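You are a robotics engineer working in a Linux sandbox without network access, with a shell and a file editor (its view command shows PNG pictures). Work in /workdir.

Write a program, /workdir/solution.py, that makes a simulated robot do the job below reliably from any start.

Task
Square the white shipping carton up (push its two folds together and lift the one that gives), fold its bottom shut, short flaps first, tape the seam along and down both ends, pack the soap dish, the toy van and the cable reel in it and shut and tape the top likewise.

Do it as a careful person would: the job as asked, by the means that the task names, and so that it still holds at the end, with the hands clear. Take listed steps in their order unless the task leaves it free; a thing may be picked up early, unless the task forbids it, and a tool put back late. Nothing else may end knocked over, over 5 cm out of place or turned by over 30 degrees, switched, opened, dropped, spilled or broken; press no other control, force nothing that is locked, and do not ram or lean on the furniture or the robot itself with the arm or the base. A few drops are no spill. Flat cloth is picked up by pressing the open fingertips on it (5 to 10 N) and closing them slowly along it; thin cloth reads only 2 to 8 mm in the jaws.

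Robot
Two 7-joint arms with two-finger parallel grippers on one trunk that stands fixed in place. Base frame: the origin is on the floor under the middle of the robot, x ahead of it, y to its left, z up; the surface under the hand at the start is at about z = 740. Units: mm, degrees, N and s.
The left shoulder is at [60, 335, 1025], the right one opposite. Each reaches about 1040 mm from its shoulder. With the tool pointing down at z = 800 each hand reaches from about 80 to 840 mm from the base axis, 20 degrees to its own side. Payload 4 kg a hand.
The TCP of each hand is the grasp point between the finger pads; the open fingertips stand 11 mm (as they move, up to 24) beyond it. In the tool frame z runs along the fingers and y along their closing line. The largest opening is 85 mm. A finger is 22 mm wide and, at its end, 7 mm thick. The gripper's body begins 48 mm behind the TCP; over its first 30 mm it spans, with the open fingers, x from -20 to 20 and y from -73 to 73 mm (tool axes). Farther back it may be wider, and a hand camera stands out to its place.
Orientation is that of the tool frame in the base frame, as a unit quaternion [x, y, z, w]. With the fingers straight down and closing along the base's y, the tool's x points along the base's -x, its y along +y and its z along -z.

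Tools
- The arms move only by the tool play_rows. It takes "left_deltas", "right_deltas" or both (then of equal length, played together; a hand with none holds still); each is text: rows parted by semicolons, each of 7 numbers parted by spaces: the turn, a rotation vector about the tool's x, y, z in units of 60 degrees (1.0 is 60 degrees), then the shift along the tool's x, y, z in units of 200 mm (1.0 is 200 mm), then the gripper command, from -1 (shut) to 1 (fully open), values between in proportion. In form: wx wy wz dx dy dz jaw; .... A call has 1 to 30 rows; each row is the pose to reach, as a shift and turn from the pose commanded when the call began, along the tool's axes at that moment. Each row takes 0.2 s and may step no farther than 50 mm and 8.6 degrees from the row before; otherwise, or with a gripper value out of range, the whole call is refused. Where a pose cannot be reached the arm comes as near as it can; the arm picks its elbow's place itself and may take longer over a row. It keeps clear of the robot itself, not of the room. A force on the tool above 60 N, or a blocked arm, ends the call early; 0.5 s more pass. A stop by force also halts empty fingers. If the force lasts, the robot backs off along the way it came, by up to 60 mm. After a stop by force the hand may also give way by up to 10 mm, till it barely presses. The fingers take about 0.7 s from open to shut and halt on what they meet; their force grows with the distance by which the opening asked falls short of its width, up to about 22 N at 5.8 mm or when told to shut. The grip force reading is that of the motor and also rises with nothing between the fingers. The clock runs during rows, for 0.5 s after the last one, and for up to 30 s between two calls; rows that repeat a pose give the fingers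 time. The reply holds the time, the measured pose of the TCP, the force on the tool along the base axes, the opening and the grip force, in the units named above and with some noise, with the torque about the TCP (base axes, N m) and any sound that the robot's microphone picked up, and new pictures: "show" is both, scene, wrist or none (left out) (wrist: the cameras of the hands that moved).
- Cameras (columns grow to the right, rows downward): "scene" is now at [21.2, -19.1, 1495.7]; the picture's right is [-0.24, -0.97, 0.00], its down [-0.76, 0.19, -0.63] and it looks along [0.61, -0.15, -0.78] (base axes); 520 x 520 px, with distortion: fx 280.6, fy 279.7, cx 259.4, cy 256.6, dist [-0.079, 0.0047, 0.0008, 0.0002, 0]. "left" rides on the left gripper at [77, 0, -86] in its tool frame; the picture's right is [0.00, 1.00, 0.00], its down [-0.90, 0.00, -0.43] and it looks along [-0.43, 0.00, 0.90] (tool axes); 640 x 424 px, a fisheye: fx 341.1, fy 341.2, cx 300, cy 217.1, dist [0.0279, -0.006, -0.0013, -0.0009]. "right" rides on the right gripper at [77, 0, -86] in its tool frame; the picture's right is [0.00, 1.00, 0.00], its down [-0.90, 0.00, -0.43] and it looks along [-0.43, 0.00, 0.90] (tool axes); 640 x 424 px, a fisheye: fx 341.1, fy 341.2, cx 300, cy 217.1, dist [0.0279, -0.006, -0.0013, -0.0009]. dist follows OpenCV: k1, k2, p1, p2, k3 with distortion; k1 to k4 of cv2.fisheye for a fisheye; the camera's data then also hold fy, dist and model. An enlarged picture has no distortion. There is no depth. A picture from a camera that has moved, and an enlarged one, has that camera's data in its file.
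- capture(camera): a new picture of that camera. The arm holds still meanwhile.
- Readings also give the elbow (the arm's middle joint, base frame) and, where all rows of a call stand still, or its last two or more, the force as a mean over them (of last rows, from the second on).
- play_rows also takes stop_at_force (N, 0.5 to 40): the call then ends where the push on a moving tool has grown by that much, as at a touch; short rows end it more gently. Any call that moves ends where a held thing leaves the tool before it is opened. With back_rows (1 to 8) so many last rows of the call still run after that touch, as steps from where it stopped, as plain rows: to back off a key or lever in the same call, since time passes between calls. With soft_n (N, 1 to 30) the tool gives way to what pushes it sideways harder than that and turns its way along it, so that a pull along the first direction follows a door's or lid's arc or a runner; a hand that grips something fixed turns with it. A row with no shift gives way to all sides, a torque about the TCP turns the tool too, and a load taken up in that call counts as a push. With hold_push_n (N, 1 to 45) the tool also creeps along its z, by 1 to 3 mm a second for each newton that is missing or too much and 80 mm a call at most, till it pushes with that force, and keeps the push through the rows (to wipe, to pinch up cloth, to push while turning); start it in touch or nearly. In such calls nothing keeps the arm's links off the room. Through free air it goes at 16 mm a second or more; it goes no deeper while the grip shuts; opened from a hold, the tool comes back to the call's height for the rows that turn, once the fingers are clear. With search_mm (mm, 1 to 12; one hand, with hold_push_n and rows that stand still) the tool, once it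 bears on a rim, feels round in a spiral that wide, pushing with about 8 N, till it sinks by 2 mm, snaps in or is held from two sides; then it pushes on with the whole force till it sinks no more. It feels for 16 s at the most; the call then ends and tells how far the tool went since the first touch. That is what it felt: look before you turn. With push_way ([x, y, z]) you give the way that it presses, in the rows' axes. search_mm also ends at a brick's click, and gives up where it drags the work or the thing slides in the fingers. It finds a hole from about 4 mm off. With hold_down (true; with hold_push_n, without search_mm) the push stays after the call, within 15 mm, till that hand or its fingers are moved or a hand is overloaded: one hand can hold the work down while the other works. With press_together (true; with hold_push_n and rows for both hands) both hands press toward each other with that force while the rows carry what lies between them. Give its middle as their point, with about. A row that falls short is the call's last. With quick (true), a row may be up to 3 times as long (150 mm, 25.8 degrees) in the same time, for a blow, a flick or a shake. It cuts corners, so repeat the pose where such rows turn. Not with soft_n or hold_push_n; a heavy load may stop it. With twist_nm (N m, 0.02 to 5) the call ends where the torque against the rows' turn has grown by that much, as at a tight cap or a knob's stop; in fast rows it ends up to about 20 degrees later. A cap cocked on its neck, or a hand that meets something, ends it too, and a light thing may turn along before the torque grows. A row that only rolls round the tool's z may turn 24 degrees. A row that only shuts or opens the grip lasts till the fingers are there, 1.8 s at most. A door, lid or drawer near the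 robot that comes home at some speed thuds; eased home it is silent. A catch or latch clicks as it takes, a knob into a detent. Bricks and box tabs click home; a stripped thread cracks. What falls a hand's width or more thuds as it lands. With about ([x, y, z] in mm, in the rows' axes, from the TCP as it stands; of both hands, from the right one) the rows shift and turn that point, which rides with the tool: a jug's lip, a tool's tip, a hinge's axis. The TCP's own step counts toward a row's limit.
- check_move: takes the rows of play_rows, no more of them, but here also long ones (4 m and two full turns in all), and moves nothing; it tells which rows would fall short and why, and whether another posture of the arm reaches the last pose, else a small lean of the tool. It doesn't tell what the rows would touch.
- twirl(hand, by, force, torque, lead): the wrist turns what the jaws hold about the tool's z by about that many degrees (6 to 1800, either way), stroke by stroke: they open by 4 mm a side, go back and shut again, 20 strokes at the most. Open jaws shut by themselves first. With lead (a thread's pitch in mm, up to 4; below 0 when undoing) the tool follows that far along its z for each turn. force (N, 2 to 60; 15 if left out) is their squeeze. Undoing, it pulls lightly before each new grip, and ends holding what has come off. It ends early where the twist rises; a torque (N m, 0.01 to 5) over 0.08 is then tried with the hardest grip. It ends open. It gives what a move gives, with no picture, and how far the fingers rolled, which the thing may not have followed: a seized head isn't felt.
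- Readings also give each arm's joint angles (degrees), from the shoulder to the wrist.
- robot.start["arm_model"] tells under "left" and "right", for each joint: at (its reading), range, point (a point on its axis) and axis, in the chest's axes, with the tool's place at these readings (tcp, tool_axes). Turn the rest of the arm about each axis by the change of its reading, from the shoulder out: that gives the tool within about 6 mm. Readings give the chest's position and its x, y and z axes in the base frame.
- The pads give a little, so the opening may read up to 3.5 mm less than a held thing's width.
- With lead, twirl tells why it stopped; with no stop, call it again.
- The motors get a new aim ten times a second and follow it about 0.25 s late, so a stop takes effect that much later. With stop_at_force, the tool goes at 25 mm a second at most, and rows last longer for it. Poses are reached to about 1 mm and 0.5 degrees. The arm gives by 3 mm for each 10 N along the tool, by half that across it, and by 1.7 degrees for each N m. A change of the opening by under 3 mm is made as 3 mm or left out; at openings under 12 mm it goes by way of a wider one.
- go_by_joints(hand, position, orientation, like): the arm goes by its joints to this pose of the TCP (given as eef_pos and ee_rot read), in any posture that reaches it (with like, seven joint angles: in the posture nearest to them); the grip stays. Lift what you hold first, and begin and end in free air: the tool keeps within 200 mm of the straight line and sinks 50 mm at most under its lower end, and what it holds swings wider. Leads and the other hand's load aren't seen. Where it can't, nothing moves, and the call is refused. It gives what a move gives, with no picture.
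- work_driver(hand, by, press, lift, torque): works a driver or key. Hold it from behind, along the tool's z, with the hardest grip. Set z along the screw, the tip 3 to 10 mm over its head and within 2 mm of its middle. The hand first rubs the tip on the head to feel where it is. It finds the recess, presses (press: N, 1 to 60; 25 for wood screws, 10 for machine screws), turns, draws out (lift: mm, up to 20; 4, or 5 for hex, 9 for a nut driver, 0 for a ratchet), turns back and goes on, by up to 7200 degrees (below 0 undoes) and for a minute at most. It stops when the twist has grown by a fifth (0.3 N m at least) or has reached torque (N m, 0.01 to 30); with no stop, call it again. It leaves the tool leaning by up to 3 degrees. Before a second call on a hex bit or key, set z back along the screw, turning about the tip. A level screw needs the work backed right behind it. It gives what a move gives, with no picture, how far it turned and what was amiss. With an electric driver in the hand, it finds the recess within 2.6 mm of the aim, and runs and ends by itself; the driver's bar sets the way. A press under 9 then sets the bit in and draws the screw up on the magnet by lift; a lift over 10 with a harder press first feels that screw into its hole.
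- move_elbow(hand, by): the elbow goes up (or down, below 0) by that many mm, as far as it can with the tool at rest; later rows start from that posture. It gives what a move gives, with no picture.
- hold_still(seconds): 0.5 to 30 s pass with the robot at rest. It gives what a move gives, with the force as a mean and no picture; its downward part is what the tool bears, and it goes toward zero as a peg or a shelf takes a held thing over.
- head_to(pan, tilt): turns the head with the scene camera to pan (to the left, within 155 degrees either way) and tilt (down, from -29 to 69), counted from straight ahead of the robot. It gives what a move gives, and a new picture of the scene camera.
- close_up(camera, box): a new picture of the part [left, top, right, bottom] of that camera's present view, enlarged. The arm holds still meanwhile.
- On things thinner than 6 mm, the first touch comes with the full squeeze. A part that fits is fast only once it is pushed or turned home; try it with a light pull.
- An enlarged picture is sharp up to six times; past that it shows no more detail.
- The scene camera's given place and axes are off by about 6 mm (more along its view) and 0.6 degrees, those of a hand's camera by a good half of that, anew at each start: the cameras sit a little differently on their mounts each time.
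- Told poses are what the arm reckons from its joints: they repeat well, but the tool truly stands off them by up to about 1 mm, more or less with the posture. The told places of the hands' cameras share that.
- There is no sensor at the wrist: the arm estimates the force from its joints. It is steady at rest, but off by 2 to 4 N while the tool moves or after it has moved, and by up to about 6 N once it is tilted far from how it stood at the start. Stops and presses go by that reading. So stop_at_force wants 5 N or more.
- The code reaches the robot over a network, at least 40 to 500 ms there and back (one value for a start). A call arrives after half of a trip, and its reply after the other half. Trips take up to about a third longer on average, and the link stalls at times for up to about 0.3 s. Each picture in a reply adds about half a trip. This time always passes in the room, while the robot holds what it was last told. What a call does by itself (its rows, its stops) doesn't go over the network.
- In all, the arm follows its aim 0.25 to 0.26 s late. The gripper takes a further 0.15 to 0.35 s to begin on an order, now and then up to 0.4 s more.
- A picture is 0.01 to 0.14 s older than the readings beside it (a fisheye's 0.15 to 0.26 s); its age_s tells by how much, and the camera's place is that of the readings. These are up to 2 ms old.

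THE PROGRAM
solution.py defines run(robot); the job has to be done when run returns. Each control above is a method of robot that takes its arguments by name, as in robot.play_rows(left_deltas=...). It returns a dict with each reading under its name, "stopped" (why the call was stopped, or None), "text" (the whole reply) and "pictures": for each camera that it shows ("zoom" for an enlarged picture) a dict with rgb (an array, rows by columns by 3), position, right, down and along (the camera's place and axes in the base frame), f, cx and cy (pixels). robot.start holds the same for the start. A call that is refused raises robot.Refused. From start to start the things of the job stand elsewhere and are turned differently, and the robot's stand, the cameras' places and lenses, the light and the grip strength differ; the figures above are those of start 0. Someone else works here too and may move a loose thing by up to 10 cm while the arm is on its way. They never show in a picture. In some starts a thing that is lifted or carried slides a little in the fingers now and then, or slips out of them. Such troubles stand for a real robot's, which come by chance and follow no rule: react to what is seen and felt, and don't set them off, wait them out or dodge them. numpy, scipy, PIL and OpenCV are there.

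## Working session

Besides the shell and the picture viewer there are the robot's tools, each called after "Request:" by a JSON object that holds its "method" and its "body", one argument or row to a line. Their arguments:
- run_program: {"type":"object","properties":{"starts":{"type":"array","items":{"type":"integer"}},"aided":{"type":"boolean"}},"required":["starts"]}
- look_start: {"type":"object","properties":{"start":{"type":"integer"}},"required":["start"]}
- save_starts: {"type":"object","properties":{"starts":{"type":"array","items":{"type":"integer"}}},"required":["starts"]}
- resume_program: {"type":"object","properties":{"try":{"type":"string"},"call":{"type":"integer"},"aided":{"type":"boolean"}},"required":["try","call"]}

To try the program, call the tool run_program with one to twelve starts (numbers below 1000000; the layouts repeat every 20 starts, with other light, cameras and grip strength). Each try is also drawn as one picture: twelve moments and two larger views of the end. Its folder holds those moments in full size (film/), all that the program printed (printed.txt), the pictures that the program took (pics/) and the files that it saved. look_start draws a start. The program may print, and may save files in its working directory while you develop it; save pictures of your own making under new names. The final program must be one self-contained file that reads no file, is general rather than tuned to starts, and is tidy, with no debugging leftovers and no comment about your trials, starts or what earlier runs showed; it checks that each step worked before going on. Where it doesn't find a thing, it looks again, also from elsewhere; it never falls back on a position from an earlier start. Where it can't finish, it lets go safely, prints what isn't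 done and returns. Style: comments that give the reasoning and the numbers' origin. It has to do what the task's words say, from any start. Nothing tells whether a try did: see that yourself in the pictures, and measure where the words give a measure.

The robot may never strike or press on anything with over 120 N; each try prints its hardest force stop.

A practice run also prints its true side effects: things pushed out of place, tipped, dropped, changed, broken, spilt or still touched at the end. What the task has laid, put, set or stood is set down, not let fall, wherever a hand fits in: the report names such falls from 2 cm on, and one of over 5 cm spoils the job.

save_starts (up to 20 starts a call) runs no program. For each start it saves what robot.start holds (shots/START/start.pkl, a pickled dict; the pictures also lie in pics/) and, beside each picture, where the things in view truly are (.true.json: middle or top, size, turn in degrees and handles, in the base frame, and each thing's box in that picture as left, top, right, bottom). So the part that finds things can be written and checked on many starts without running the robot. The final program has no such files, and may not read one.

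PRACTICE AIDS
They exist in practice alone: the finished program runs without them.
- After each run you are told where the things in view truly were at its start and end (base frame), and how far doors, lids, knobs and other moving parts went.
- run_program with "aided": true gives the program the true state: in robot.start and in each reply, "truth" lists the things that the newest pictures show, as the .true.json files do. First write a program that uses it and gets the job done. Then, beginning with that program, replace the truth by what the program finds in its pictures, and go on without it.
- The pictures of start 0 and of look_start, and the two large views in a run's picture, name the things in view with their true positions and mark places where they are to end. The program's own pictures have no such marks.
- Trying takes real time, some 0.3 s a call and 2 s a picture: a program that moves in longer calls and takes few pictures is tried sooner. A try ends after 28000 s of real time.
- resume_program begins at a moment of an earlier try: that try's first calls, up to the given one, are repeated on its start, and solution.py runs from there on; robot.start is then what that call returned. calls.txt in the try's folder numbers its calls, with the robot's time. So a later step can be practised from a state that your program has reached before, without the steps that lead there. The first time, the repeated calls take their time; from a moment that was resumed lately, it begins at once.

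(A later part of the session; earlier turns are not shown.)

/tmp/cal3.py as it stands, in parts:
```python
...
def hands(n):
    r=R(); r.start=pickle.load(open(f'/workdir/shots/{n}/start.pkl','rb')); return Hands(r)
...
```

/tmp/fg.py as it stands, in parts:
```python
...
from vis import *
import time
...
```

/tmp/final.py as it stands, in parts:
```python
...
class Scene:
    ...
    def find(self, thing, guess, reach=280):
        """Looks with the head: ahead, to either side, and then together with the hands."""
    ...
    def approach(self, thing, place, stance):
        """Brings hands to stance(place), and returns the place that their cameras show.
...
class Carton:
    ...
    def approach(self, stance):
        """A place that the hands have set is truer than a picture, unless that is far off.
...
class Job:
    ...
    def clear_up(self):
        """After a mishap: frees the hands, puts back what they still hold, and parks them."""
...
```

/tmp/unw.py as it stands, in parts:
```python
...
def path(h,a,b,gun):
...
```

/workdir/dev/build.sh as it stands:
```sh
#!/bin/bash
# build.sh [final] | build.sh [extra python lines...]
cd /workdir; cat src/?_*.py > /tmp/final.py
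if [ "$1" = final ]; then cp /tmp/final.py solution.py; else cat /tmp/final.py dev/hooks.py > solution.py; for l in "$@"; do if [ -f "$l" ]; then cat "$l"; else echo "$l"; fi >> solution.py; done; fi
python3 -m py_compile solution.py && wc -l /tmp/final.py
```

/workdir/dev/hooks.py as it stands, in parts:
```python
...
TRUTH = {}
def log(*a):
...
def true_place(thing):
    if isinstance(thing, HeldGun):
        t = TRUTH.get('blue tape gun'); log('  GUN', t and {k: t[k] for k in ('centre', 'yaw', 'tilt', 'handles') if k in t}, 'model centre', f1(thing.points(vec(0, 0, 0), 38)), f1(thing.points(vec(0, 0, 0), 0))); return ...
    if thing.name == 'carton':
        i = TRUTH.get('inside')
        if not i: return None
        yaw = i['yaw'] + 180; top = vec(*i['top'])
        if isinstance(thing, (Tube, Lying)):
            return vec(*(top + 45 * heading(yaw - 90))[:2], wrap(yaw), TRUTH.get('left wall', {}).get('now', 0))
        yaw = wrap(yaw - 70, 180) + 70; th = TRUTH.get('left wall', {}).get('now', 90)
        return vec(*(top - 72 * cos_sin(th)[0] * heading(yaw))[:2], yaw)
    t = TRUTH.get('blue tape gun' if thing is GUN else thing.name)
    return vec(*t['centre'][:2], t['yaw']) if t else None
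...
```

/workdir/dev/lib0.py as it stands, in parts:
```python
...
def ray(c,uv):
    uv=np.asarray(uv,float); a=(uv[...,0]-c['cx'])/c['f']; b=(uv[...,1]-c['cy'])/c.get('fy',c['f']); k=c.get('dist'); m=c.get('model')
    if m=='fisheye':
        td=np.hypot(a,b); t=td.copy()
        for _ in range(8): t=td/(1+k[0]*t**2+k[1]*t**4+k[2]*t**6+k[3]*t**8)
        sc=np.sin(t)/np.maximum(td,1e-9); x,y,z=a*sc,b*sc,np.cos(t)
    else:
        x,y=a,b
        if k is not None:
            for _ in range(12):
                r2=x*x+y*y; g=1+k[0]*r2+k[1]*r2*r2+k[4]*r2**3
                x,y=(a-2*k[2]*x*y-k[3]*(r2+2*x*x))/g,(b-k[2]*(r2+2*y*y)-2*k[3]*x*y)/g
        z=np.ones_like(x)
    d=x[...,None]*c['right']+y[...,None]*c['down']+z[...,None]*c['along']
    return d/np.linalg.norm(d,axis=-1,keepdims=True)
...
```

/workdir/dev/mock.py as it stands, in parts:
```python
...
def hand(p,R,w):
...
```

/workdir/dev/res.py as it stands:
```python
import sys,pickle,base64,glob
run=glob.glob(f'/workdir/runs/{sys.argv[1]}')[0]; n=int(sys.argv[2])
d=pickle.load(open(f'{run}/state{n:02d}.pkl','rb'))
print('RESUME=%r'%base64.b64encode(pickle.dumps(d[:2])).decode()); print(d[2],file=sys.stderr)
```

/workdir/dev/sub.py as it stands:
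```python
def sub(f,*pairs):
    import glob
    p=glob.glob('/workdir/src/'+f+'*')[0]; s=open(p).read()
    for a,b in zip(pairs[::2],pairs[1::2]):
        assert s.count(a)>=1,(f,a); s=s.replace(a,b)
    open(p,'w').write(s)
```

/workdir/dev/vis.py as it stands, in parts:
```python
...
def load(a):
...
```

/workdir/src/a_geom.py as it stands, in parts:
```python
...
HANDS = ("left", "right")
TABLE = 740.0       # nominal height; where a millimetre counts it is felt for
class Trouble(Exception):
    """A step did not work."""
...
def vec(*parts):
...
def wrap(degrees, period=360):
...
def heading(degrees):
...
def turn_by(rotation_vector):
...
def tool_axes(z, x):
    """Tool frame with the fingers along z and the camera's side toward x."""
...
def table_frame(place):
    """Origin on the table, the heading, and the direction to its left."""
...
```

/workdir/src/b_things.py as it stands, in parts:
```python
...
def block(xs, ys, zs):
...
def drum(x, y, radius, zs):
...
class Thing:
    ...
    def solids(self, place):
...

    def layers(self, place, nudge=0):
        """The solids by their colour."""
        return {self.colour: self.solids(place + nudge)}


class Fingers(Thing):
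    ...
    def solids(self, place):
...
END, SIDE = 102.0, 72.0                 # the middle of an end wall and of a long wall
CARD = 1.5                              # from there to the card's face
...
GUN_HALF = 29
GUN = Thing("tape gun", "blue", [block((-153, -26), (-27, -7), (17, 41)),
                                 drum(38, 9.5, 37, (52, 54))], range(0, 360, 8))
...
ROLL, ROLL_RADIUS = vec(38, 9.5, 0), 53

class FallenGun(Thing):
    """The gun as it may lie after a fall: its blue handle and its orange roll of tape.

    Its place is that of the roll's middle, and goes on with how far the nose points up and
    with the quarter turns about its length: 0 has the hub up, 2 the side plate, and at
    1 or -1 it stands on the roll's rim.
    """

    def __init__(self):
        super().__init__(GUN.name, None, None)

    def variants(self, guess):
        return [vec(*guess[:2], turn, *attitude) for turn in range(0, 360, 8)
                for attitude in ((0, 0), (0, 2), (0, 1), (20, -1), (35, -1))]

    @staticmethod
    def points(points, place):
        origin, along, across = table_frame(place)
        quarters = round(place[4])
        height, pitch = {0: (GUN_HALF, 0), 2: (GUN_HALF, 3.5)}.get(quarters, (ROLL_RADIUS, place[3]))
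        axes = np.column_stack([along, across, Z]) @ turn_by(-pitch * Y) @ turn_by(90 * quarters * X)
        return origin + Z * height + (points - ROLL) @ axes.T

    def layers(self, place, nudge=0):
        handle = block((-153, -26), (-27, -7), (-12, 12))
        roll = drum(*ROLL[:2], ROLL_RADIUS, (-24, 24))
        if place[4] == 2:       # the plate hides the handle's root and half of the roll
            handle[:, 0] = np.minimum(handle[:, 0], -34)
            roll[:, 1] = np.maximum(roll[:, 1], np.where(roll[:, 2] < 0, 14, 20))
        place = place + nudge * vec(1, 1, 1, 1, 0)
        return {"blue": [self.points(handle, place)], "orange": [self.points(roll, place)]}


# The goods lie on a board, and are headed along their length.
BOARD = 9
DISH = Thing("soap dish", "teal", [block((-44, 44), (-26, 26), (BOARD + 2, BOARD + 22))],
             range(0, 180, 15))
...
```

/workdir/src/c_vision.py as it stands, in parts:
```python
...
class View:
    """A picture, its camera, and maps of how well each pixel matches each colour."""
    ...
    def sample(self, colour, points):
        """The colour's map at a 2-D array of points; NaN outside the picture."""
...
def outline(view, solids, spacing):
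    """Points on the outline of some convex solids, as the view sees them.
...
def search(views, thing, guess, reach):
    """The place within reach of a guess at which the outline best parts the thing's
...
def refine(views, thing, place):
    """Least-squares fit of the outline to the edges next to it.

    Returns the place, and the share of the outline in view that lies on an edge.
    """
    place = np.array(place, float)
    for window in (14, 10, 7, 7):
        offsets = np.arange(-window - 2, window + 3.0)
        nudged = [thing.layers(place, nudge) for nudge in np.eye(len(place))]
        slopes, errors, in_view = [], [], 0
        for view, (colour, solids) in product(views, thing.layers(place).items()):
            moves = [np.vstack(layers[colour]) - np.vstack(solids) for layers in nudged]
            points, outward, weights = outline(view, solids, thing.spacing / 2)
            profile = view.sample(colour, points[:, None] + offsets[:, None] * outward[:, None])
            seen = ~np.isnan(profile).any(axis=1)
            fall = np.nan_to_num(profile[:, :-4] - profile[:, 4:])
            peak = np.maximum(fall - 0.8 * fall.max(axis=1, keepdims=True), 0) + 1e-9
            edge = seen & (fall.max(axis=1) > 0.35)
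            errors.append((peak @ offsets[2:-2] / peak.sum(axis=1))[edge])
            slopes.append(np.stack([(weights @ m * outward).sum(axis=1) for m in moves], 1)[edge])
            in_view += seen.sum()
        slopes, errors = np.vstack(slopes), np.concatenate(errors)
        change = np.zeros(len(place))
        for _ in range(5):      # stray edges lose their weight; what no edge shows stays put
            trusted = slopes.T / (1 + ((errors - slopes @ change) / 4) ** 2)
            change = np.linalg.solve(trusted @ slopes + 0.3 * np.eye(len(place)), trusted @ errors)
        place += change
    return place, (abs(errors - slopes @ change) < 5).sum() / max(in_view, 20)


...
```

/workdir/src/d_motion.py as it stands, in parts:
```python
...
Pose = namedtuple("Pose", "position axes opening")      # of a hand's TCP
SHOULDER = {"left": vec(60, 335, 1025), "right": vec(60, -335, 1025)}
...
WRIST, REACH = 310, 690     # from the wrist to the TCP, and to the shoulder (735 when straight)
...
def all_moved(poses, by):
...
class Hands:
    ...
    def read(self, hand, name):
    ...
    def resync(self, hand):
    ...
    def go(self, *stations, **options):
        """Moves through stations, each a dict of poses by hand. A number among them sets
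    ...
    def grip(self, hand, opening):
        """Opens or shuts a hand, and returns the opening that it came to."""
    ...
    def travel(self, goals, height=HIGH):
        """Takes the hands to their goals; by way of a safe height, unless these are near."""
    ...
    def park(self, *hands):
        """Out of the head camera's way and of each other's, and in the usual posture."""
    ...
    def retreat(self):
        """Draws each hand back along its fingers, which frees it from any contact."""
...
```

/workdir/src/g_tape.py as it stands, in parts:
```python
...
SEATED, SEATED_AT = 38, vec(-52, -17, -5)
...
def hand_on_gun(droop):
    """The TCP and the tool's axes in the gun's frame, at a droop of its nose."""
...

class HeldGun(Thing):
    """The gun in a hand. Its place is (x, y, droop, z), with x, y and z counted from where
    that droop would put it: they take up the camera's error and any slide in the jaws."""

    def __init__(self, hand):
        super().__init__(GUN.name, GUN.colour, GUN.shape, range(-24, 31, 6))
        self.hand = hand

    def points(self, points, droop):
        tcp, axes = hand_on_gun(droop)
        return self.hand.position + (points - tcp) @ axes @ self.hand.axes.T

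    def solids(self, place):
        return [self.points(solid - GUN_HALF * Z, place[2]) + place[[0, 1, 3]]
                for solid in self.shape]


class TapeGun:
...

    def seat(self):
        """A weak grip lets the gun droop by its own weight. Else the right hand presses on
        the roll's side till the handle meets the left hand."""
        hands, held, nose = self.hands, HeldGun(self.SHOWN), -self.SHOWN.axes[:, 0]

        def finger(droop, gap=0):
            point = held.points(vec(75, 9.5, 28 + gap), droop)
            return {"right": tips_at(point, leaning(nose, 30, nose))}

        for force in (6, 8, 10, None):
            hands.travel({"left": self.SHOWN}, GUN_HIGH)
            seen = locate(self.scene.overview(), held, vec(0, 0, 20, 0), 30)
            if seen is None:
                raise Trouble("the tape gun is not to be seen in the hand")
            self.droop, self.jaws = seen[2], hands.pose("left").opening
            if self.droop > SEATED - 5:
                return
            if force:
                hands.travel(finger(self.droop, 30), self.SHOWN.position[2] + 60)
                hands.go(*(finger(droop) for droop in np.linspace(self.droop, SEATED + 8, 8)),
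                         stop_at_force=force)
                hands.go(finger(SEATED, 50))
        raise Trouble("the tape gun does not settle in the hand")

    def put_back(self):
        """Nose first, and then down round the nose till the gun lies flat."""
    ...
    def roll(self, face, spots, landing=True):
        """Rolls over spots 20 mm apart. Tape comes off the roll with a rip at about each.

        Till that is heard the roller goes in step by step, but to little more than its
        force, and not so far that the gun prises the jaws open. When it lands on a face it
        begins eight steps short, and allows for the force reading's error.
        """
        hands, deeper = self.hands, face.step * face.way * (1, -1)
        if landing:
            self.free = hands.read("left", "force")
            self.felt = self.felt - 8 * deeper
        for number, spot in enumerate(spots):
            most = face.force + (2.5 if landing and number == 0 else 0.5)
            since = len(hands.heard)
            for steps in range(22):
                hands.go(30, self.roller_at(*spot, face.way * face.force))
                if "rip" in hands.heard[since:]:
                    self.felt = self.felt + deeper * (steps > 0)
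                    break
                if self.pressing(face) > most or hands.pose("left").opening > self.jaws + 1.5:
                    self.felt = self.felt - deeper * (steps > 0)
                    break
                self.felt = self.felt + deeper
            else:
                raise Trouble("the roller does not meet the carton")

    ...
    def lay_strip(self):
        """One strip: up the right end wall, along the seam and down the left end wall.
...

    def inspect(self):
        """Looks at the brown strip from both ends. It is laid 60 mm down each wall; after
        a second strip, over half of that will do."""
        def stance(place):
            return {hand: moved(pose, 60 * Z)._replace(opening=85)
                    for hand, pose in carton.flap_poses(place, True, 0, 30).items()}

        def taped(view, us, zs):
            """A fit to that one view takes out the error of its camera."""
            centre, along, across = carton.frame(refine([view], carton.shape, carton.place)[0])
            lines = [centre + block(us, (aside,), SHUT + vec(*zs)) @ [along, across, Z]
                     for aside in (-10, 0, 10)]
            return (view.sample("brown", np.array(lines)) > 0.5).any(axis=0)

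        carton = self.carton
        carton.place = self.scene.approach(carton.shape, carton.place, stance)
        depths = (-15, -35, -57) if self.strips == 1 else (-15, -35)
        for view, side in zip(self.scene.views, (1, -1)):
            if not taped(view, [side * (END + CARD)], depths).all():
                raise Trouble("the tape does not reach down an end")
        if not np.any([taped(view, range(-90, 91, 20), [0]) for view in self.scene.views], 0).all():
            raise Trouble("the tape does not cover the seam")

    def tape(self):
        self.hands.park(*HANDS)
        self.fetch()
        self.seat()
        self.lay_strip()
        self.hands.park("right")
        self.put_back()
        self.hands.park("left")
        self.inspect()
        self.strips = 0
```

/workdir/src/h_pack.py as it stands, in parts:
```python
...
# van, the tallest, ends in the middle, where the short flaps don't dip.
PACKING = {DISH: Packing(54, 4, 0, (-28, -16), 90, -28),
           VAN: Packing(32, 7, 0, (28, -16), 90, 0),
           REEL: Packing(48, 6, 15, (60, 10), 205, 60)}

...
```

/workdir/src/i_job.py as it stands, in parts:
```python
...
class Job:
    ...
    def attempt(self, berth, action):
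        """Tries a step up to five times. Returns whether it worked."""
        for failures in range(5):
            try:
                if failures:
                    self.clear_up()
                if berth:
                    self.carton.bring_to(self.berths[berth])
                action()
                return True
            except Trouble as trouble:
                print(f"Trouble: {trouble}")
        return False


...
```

View /tmp/m.png

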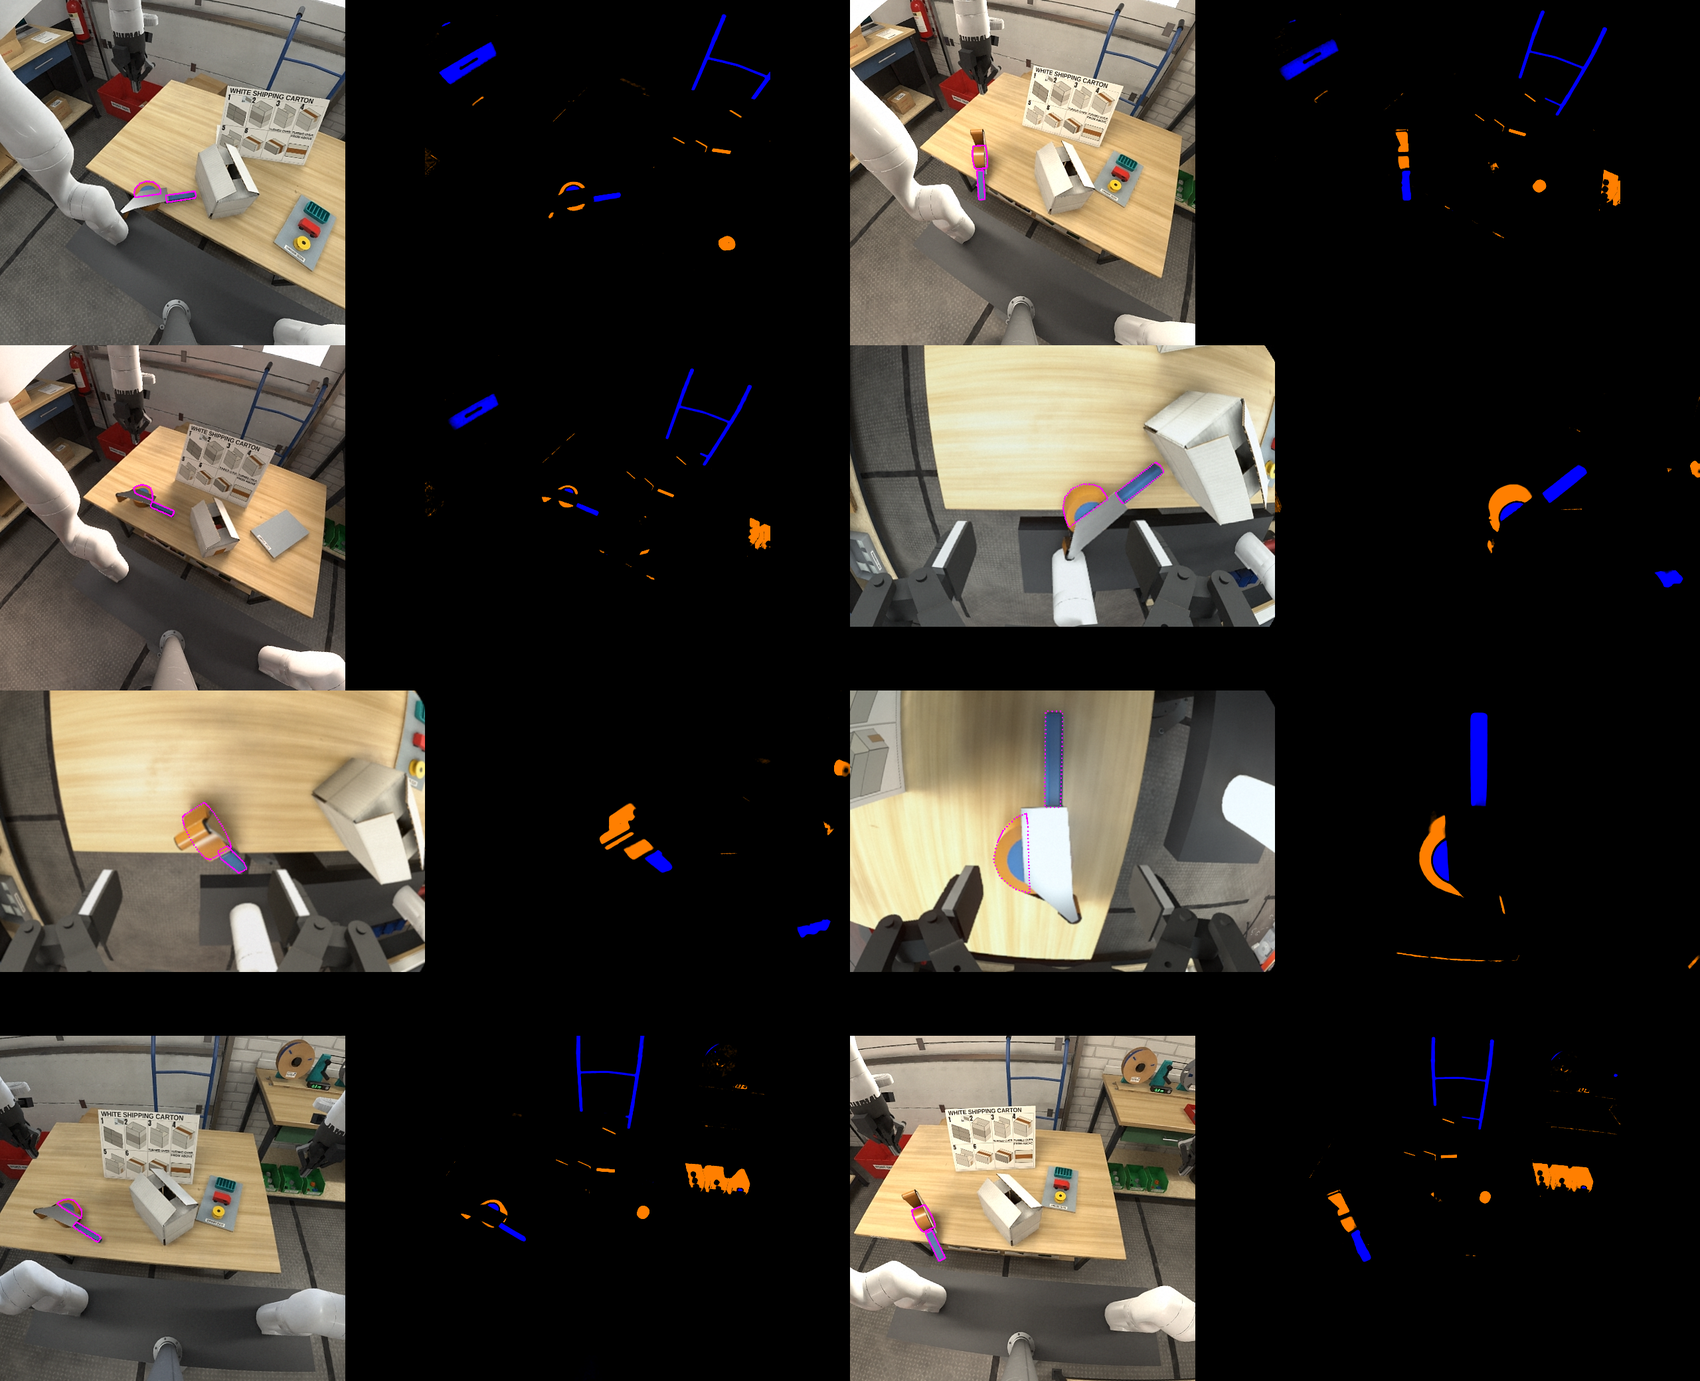

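```bash
cd /workdir; cat > /tmp/e.py <<'E'
import sys,re; sys.path.insert(0,'dev')
from sub import sub
s=open('src/b_things.py').read()
a=s.index('class FallenGun'); b=s.index('# The goods lie on a board')
s=s[:a]+'''class FallenGun(Thing):
    """The gun as it may lie after a fall: its blue handle and its orange roll of tape.

    Its place is that of the roll's middle, and goes on with how far the nose points up and
    how far the gun is turned about its length. At 0 the hub is up, at 180 the side plate.
    At 90 either way it stands on the roll's rim, and only then can it rock.
    """

    def __init__(self):
        super().__init__(GUN.name, None, None)

    def variants(self, guess):
        return [vec(*guess[:2], turn, *attitude) for turn in range(0, 360, 8)
                for attitude in ((0, 0), (0, 180), (0, 90), (20, -90), (35, -90))]

    @staticmethod
    def turned(place):
        return 90 * round(place[4] / 90)

    def points(self, points, place):
        origin, along, across = table_frame(place)
        turned = self.turned(place)
        height, pitch = (ROLL_RADIUS, place[3]) if turned % 180 else (GUN_HALF, 3.5 * turned / 180)
        axes = np.column_stack([along, across, Z]) @ turn_by(-pitch * Y) @ turn_by(turned * X)
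        return origin + Z * height + (points - ROLL) @ axes.T

    def layers(self, place):
        handle = block((-153, -26), (-27, -7), (-12, 12))
        roll = drum(*ROLL[:2], ROLL_RADIUS, (-24, 24))
        if self.turned(place) == 180:   # the plate hides the handle's root and half of the roll
            handle[:, 0] = np.minimum(handle[:, 0], -34)
            roll[:, 1] = np.maximum(roll[:, 1], 17)
        return {"blue": [self.points(handle, place)], "orange": [self.points(roll, place)]}


'''+s[b:]
open('src/b_things.py','w').write(s)
sub('b','def layers(self, place, nudge=0):','def layers(self, place):','self.solids(place + nudge)}','self.solids(place)}')
sub('c','thing.layers(place, nudge) for','thing.layers(place + nudge) for')

# ---- taping
s=open('src/g_tape.py').read()
a=s.index('    @staticmethod\n    def grasp_pose'); b=s.index('    def seat(self):')
s=s[:a]+'''    @staticmethod
    def grasp_pose(place, height=0, opening=55, droop=0):
        return on_gun(place, hand_on_gun(droop)[0], height, opening, droop)

    def fetch(self):
        hands, self.at_home = self.hands, False
        self.home = self.scene.approach(GUN, self.home, lambda at: self.grasp_pose(at, 190, 85))
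        take_handle(hands, self.grasp_pose(self.home))
        self.droop = SEATED
        hands.go(75, self.grasp_pose(self.home, 150, 0))

'''+s[b:]
a=s.index('class HeldGun')
s=s[:a]+'''def on_gun(place, grip, height=0, opening=0, droop=0, lean=0, camera=-1):
    """The left hand at a point of a gun that lies at a place; with a droop, only the nose is
    on the table. The hand leans toward the nose, and has its camera on that side (1) or not."""
    origin, along, across = table_frame(place)
    nose = vec(150, 0, -GUN_HALF)
    offset = turn_by(droop * Y) @ (grip - nose) + (nose[0], 0, height)
    axes = turn_by(lean * across) @ tool_axes(-Z, camera * along)
    return {"left": Pose(origin + offset @ [along, across, Z], axes, opening)}


def take_handle(hands, pose):
    hands.travel(all_moved(pose, 70 * Z))
    if hands.go(pose, stop_at_force=12) or not 18 < hands.grip("left", 0) < 26:     # it reads 22
        hands.grip("left", pose["left"].opening)
        raise Trouble("the tape gun's handle was not caught")
    hands.laden.add("left")


class GunRescue:
    """Brings a gun that has slipped from the hand back to its place, hub up."""

    LANE = vec(410, 470, 90)    # left of the carton, where the gun has room to be turned

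    def __init__(self, hands, scene):
        self.hands, self.scene, self.gun = hands, scene, FallenGun()

    def bring_to(self, home):
        """Looks, does what the gun needs next, and looks again."""
        def stance(place):
            above = vec(max(place[0] + 40, 360), place[1], TABLE + 380)
            return {"left": Pose(above, tool_axes(-Z, X), 85)}

        for _ in range(8):
            seen = self.scene.find(self.gun, vec(430, 250, 0), 400)
            seen = self.scene.approach(self.gun, seen, stance)
            place = vec(*self.gun.points(vec(0, 0, 0), seen)[:2], seen[2])
            goal, side = (self.LANE, -1) if self.gun.turned(seen) else (home, 1)
            if self.gun.turned(seen) % 180:
                self.topple(seen[:3])
            elif np.linalg.norm(place[:2] - goal[:2]) > 25 or abs(wrap(place[2] - goal[2])) > 10:
                self.drag(place, goal, vec(-85, -17 * side, 0))
            elif goal is self.LANE:
                self.turn_over(place)
            else:
                return
        raise Trouble("the tape gun does not come to lie hub up")

    @staticmethod
    def within_reach(place, grip, mean_heading):
        """Near the table's edge the hand has to lean, to keep its wrist 280 mm from the
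        shoulder. Its camera takes the side that faces away from the shoulder."""
        def crowding(lean):
            pose = on_gun(place, grip, lean=lean)["left"]
            wrist = pose.position - WRIST * pose.axes[:, 2]
            return max(0, 280 - np.linalg.norm(wrist - SHOULDER["left"]))

        outward = heading(mean_heading) @ (table_frame(place)[0] - SHOULDER["left"])
        return {"lean": min(sorted(range(-40, 41, 5), key=abs), key=crowding),
                "camera": 1 if outward > 0 else -1}

    def lead(self, grasp, *stations):
        """Takes the handle, leads it through some stations, and lets go."""
        take_handle(self.hands, grasp)
        try:
            self.hands.go(*stations, stop_at_force=25)
        finally:
            self.hands.laden.discard("left")
            self.hands.grip("left", 55)
            self.hands.retreat()

    def topple(self, place):
        """Pushes against the roll's side, high up, toward the lane and off the table's edge."""
        side = np.sign((self.LANE - place)[:2] @ table_frame(place)[2][:2]) or 1
        how = self.within_reach(place, vec(0, -70 * side, 85), place[2])
        start, end = (on_gun(place, vec(0, y * side, 85), **how) for y in (-70, 45))
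        self.hands.travel(all_moved(start, 90 * Z))
        self.hands.go(start, end, stop_at_force=12)

    def drag(self, place, goal, grip):
        """Over the table: to the lane, round about the gun's middle, and on to the goal."""
        turns = place[2] + np.linspace(0, wrap(goal[2] - place[2]), 12)
        how = self.within_reach(place, grip, turns.mean())
        way = [place, *(vec(*self.LANE[:2], turn) for turn in turns), goal]
        self.lead(on_gun(place, grip, 0, 55, **how),
                  *(on_gun(spot, grip, 3, **how) for spot in way), on_gun(goal, grip, **how))

    def turn_over(self, place):
        """End over end. Held by the handle's end, the gun is swung down and 25 degrees past
        upright. With its nose on the table it then turns in the jaws as it is laid down."""
        def at(droop, lean, height=0):
            return on_gun(self.LANE + (0, 0, 180), vec(-125, -17, 0), height, 0, droop, lean, 1)

        grasp = on_gun(place, vec(-125, 17, -1))
        arc = [at(droop, np.interp(droop, (5, 55), (0, -115))) for droop in range(75, -1, -5)]
        self.lead(on_gun(place, vec(-125, 17, -1), 0, 55), all_moved(grasp, 150 * Z),
                  at(75, 0, 35), at(75, -115, 35), *arc)


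'''+s[a:]
a=s.index('    def inspect(self):')
s=s[:a]+'''    def is_taped(self):
'''+s[a:].split('\n',1)[1]
a=s.index('        for view, side in zip(self.scene.views, (1, -1)):')
s=s[:a]+'''        ends = [taped(view, [side * (END + CARD)], depths)
                for view, side in zip(self.scene.views, (1, -1))]
        seam = [taped(view, range(-90, 91, 20), [0]) for view in self.scene.views]
        return np.all(ends) and np.any(seam, axis=0).all()

    def tape(self):
        """A mishap after the strip was laid doesn't call for another one."""
        if not (self.strips and self.is_taped()):
            self.hands.park(*HANDS)
            self.fetch()
            self.seat()
            self.lay_strip()
            self.hands.park("right")
            self.put_back()
            self.hands.park("left")
            if not self.is_taped():
                raise Trouble("the tape does not cover the seam and both ends")
        self.strips = 0

'''
open('src/g_tape.py','w').write(s)
sub('g','''            if self.droop > SEATED - 5:
                return
            if force:
''','''            if abs(self.droop - SEATED) < 3.7:
                return
            if force and self.droop < SEATED:
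''','''        raise Trouble("the tape gun does not settle in the hand")''','''        raise Trouble("the tape gun has slid in the jaws")''',
'''        the roll's side till the handle meets the left hand."""''','''        the roll's side till the handle meets the left hand. A gun that has slid down in the
        jaws droops farther by itself, and less under that finger."""''',
'''                if "rip" in hands.heard[since:]:
''','''                if np.linalg.norm(hands.read("left", "force") - self.free) > 22:
                    raise Trouble("the roller is caught on an edge")
                if "rip" in hands.heard[since:]:
''')
sub('i','''        hands.park("left")

    def attempt''','''        hands.park("left")
        if not self.gun.at_home:
            GunRescue(hands, self.scene).bring_to(self.gun.home)
            self.gun.at_home = True

    def attempt''','up to five times','up to eight times','range(5)','range(8)')
sub('h','(-28, -16), 90, -28)','(-31, -16), 90, -31)','(60, 10), 205, 60)','(66, 10), 205, 66)')
E
python3 /tmp/e.py; dev/build.sh; awk 'length>100' src/*.py; sed -n '/def is_taped/,$p' src/g_tape.py
python3 dev/fg.py 4 $(for r in 1 9 10 12 14 15 17 18 4; do n=$(grep -m1 "LOC.*tape gun" runs/043_start$r/log.txt | awk '{print $2}'); echo 043_start$r:$n 043_start$r:16; done)
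```

```text
1616 /tmp/final.py
    def is_taped(self):
        """Looks at the brown strip from both ends. It is laid 60 mm down each wall; after
        a second strip, over half of that will do."""
        def stance(place):
            return {hand: moved(pose, 60 * Z)._replace(opening=85)
                    for hand, pose in carton.flap_poses(place, True, 0, 30).items()}

        def taped(view, us, zs):
            """A fit to that one view takes out the error of its camera."""
            centre, along, across = carton.frame(refine([view], carton.shape, carton.place)[0])
            lines = [centre + block(us, (aside,), SHUT + vec(*zs)) @ [along, across, Z]
                     for aside in (-10, 0, 10)]
            return (view.sample("brown", np.array(lines)) > 0.5).any(axis=0)

        carton = self.carton
        carton.place = self.scene.approach(carton.shape, carton.place, stance)
        depths = (-15, -35, -57) if self.strips == 1 else (-15, -35)
        ends = [taped(view, [side * (END + CARD)], depths)
                for view, side in zip(self.scene.views, (1, -1))]
        seam = [taped(view, range(-90, 91, 20), [0]) for view in self.scene.views]
        return np.all(ends) and np.any(seam, axis=0).all()

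    def tape(self):
        """A mishap after the strip was laid doesn't call for another one."""
        if not (self.strips and self.is_taped()):
            self.hands.park(*HANDS)
            self.fetch()
            self.seat()
            self.lay_strip()
            self.hands.park("right")
            self.put_back()
            self.hands.park("left")
            if not self.is_taped():
                raise Trouble("the tape does not cover the seam and both ends")
        self.strips = 0

043_start1:2 [491.5 460.9 355.4   0.    0. ] 0.84 centre err [ 5.9 16.5  0. ] handle err [ 5.8 14.1  0. ] -6.0 0 5s
043_start1:16 [488.8 443.1 354.2   0.    0. ] 0.94 centre err [ 3.  -0.5  0. ] handle err [ 2.8 -0.8  0. ] -6.0 0 2s
043_start9:2 [532.1 448.   -3.    0.    0. ] 0.77 centre err [19.6 15.5  0. ] handle err [18.9 15.4  0. ] -3.0 0 4s
043_start9:16 [513.9 432.4  -3.    0.    0. ] 0.91 centre err [ 1.5 -0.1  0. ] handle err [ 0.7 -0.   0. ] -3.0 0 3s
043_start10:2 [497.8 305.2 337.1   0.    0. ] 0.90 centre err [ 3.1 -1.8  0. ] handle err [ 2.9 -1.8  0. ] -23.0 0 4s
043_start10:16 [496.5 306.9 337.1   0.    0. ] 0.89 centre err [ 1.8 -0.1  0. ] handle err [ 1.5 -0.2  0. ] -23.0 0 3s
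043_start12:2 [457.  492.3   5.6   0.    0. ] 0.86 centre err [3.2 9.1 0. ] handle err [2.3 7.9 0. ] 5.0 0 4s
043_start12:16 [455.2 482.8   5.4   0.    0. ] 0.90 centre err [ 1.3 -0.2  0. ] handle err [ 0.3 -1.   0. ] 5.0 0 3s
043_start14:2 [482.5 566.2  16.3   0.    0. ] 0.86 centre err [ 8.7 -4.6  0. ] handle err [ 8.2 -5.2  0. ] 16.0 0 4s
043_start14:16 [475.2 570.7  16.4   0.    0. ] 0.89 centre err [ 1.4 -0.2  0. ] handle err [ 1.1 -1.1  0. ] 16.0 0 3s
043_start15:2 [548.3 431.3  12.5   0.    0. ] 0.80 centre err [8.2 8.8 0. ] handle err [8.1 6.8 0. ] 12.0 0 4s
043_start15:16 [549.6 401.9  14.   33.2 -90. ] 0.59 centre err [  8.7 -12.   11.2] handle err [ 11.4   1.7 -26. ] 12.0 0 3s
043_start17:2 [493.7 535.1 351.8   0.    0. ] 0.81 centre err [3.8 1.1 0. ] handle err [3.3 2.8 0. ] -8.0 0 5s
043_start17:16 [491.6 535.2 352.5   0.    0. ] 0.90 centre err [1.7 0.8 0. ] handle err [1.3 1.3 0. ] -8.0 0 3s
043_start18:2 [535.7 336.5  -3.2   0.    0. ] 0.88 centre err [21.2 -4.9  0. ] handle err [21.4 -5.7  0. ] -4.0 0 4s
043_start18:16 [516.2 341.5  -3.    0.    0. ] 0.91 centre err [ 1.8 -0.   0. ] handle err [ 2.  -1.1  0. ] -4.0 0 3s
043_start4:2 [481.3 425.4 346.4   0.    0. ] 0.87 centre err [8.1 2.1 0. ] handle err [7.7 0.7 0. ] -14.0 0 4s
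043_start4:16 [473.1 421.1 345.9   0.    0. ] 0.92 centre err [-0.  -1.8  0. ] handle err [-0.4 -2.5  0. ] -14.0 0 3s
```

```bash
cd /workdir; python3 dev/fg.py 4 043_start15:16 043_start4:16; python3 - <<'E'
import sys; sys.path.insert(0,'/workdir/dev')
from vis import *
for a in ('043_start15:16','043_start4:16','043_start3:21','043_start19:21','043_start3:19'):
  d=load(a); vs=[View(p) for p in d['pics']]; t=d['truth']['blue tape gun']
  for att in ((0,0),(0,180),(0,90),(20,-90),(35,-90)):
    th=FallenGun(); th.variants=lambda g: [vec(*g[:2],t,*att) for t in range(0,360,8)]
    p=search(vs,th,vec(*t['centre'][:2]),120); v=vs[0]; sc=[]
    for c,so in th.layers(p).items():
        pts,o,_=outline(v,so,14); sc.append(np.nan_to_num(v.sample(c,(pts-7*o)[None])-v.sample(c,(pts+7*o)[None])).mean())
    print(a,att,p,np.round(sc,2).tolist(),'%.2f'%refine(vs,th,p)[1])
E
```

```text
043_start15:16 [549.6 401.9  14.   33.2 -90. ] 0.59 centre err [  8.7 -12.   11.2] handle err [ 11.4   1.7 -26. ] 12.0 0 3s
043_start4:16 [473.1 421.1 345.9   0.    0. ] 0.92 centre err [-0.  -1.8  0. ] handle err [-0.4 -2.5  0. ] -14.0 0 2s
043_start15:16 (0, 0) [545. 425.  16.   0.   0.] [0.44999998807907104, 0.8999999761581421] 0.88
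043_start15:16 (0, 180) [565. 365.   8.   0. 180.] [0.9399999976158142, 0.0] 0.41
043_start15:16 (0, 90) [545. 405.  16.   0.  90.] [0.949999988079071, 0.41999998688697815] 0.60
043_start15:16 (20, -90) [545. 405.  16.  20. -90.] [0.9599999785423279, 0.47999998927116394] 0.61
043_start15:16 (35, -90) [545. 405.  16.  35. -90.] [0.9100000262260437, 0.4399999976158142] 0.58
043_start4:16 (0, 0) [474. 423. 344.   0.   0.] [0.6899999976158142, 0.9200000166893005] 0.92
043_start4:16 (0, 180) [464. 363. 344.   0. 180.] [0.9300000071525574, -0.05999999865889549] 0.41
043_start4:16 (0, 90) [464. 393. 344.   0.  90.] [0.9900000095367432, 0.4099999964237213] 0.57
043_start4:16 (20, -90) [464. 393. 344.  20. -90.] [0.9900000095367432, 0.3700000047683716] 0.57
043_start4:16 (35, -90) [464. 393. 344.  35. -90.] [0.9200000166893005, 0.44999998807907104] 0.60
043_start3:21 (0, 0) [342. 458.  32.   0.   0.] [0.25, 0.47999998927116394] 0.36
043_start3:21 (0, 180) [372. 498.  56.   0. 180.] [0.5, 0.20999999344348907] 0.32
043_start3:21 (0, 90) [352. 458.  40.   0.  90.] [0.33000001311302185, 0.47999998927116394] 0.47
043_start3:21 (20, -90) [352. 448.  40.  20. -90.] [0.5299999713897705, 0.41999998688697815] 0.54
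043_start3:21 (35, -90) [362. 448.  32.  35. -90.] [0.7200000286102295, 0.5299999713897705] 0.68
043_start19:21 (0, 0) [242. 302. 112.   0.   0.] [0.38999998569488525, 0.5699999928474426] 0.43
043_start19:21 (0, 180) [242. 302. 128.   0. 180.] [0.9200000166893005, 0.7900000214576721] 0.81
043_start19:21 (0, 90) [262. 312. 112.   0.  90.] [0.38999998569488525, 0.46000000834465027] 0.35
043_start19:21 (20, -90) [262. 312. 112.  20. -90.] [0.75, 0.44999998807907104] 0.55
043_start19:21 (35, -90) [262. 302. 104.  35. -90.] [0.7200000286102295, 0.47999998927116394] 0.53
043_start3:19 (0, 0) [332. 488.  40.   0.   0.] [0.6499999761581421, 0.15000000596046448] 0.36
043_start3:19 (0, 180) [412. 548.  56.   0. 180.] [0.1899999976158142, 0.550000011920929] 0.41
043_start3:19 (0, 90) [352. 468.  40.   0.  90.] [0.699999988079071, 0.4699999988079071] 0.56
043_start3:19 (20, -90) [342. 458.  40.  20. -90.] [0.7900000214576721, 0.4300000071525574] 0.56
043_start3:19 (35, -90) [352. 458.  32.  35. -90.] [0.7699999809265137, 0.4099999964237213] 0.57
```

View /tmp/m.png

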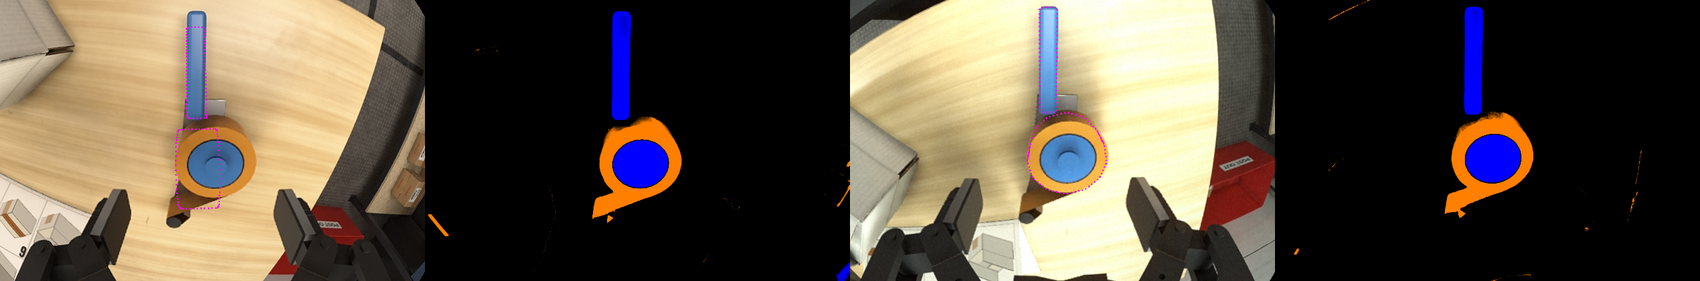

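```bash
cd /workdir; python3 - <<'E'
import sys; sys.path.insert(0,'dev')
from sub import sub
sub('b','for turn in range(0, 360, 8)\n                for attitude','for turn in range(0, 360, 4)\n                for attitude')
sub('g','vec(430, 250, 0), 400)','vec(430, 300, 0), 330)')
s=open('dev/hooks.py').read()
s=s.replace("    if thing.name == 'carton':\n","    if isinstance(thing, FallenGun):\n        t = TRUTH.get('blue tape gun'); log('  GUN', t and {k: t[k] for k in ('centre', 'yaw', 'tilt', 'handles') if k in t}); return None\n    if thing.name == 'carton':\n",1)
open('dev/hooks.py','w').write(s)
E
cat > dev/dropped.py <<'E'
def CUSTOM(job, steps):
    def f():
        h = job.hands
        for hand in HANDS: h.resync(hand)
        h.aim['left'] = h.aim['left']._replace(opening=0); h.laden = {'left'}; job.gun.at_home = False
        job.clear_up()
    return [('x', None, f)] * 15
E
dev/build.sh "$(python3 dev/res.py 043_start19 5)" dev/dropped.py STOP=6
```

```text
1616 /tmp/final.py202.3
```

Request:
{"method": "resume_program", "body": {
  "try": "043_start19",
  "call": 93,
  "aided": true
}}

```text
start 19: the program ran to its end; ended at 459 s after 61 calls; force stops 0; side effects: none; picture: runs/046_start19/film.png
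truly, at the start (base frame, mm): soap dish middle [510.0, -323.0, 760.0], turned -102.0 degrees; white shipping carton inside top [324.0, 112.0, 813.0], turned -86.0 degrees; toy van middle [427.0, -305.0, 767.0], turned -102.0 degrees; cable reel middle [353.0, -290.0, 764.0], turned -102.0 degrees; white shipping carton left top flap middle [449.0, 152.0, 748.0], turned to 0.0 degrees (shut 90.0, open 0.0); white shipping carton front top flap middle [455.0, 122.0, 742.0], turned to 0.0 degrees (shut 90.0, open 0.0); white shipping carton back top flap middle [466.0, -18.0, 751.0], turned to 0.0 degrees (shut 90.0, open 0.0); carton leaflet middle [752.0, -8.0, 873.0], turned -70.0 degrees; white shipping carton left wall middle [367.0, 145.0, 748.0], turned to 2.0 degrees (shut 90.0, open 0.0); white shipping carton right top flap middle [464.0, -48.0, 744.0], turned to -0.0 degrees (shut 90.0, open 0.0); white shipping carton back wall middle [379.0, -24.0, 751.0], turned to 178.0 degrees (shut 90.0, open 0.0); picking board middle [427.0, -305.0, 744.0], turned -102.0 degrees; white shipping carton right wall middle [382.0, -54.0, 744.0], turned to 2.0 degrees (shut 90.0, open 0.0); white shipping carton left bottom flap middle [284.0, 139.0, 748.0], turned to 0.0 degrees (shut 90.0, open 0.0); white shipping carton front bottom flap middle [283.0, 109.0, 742.0], turned to 0.0 degrees (shut 90.0, open 0.0); white shipping carton back bottom flap middle [293.0, -31.0, 751.0], turned to 0.0 degrees (shut 90.0, open 0.0)
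truly, at the end (base frame, mm): white shipping carton middle [368.0, 108.0, 861.0], turned -143.0 degrees; soap dish middle [510.0, -323.0, 760.0], turned -102.0 degrees; white shipping carton inside top [412.0, 51.0, 906.0], turned -143.0 degrees; toy van middle [427.0, -305.0, 767.0], turned -102.0 degrees; cable reel middle [353.0, -290.0, 764.0], turned -102.0 degrees; blue tape gun middle [429.0, 376.0, 769.0], turned 13.0 degrees; white shipping carton left bottom flap middle [461.0, 90.0, 909.0], turned to 88.6 degrees (shut 90.0, open 0.0); white shipping carton front bottom flap middle [385.0, 85.0, 934.0], turned to 52.1 degrees (shut 90.0, open 0.0); white shipping carton left wall middle [490.0, 111.0, 861.0], turned to 87.5 degrees (shut 90.0, open 0.0); picking board middle [427.0, -305.0, 744.0], turned -102.0 degrees; white shipping carton back bottom flap middle [434.0, 12.0, 934.0], turned to 51.2 degrees (shut 90.0, open 0.0); white shipping carton left top flap middle [490.0, 111.0, 779.0], turned to -0.0 degrees (shut 90.0, open 0.0)
truly, parts that move: white shipping carton left top flap turns from 90 (shut) to 0 (open) degrees: 0 at the start, 0 to 0 on the way, -0 at the end; white shipping carton front top flap turns from 90 (shut) to 0 (open) degrees: 0 at the start, 0 to 1.5 on the way, 1.1 at the end; white shipping carton back top flap turns from 90 (shut) to 0 (open) degrees: 0 at the start, -0.1 to 1.2 on the way, 0.7 at the end; white shipping carton left wall turns from 90 (shut) to 0 (open) degrees: 2 at the start, 2 to 135 on the way, 87.5 at the end; white shipping carton right top flap turns from 90 (shut) to 0 (open) degrees: -0 at the start, -0 to -0 on the way, 0 at the end; white shipping carton back wall turns from 90 (shut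) to 0 (open) degrees: 178 at the start, 45 to 178 on the way, 92.5 at the end; white shipping carton right wall turns from 90 (shut) to 0 (open) degrees: 2 at the start, 2 to 135 on the way, 87.5 at the end; white shipping carton left bottom flap turns from 90 (shut) to 0 (open) degrees: 0 at the start, 0 to 145.3 on the way, 88.6 at the end
END t455
```

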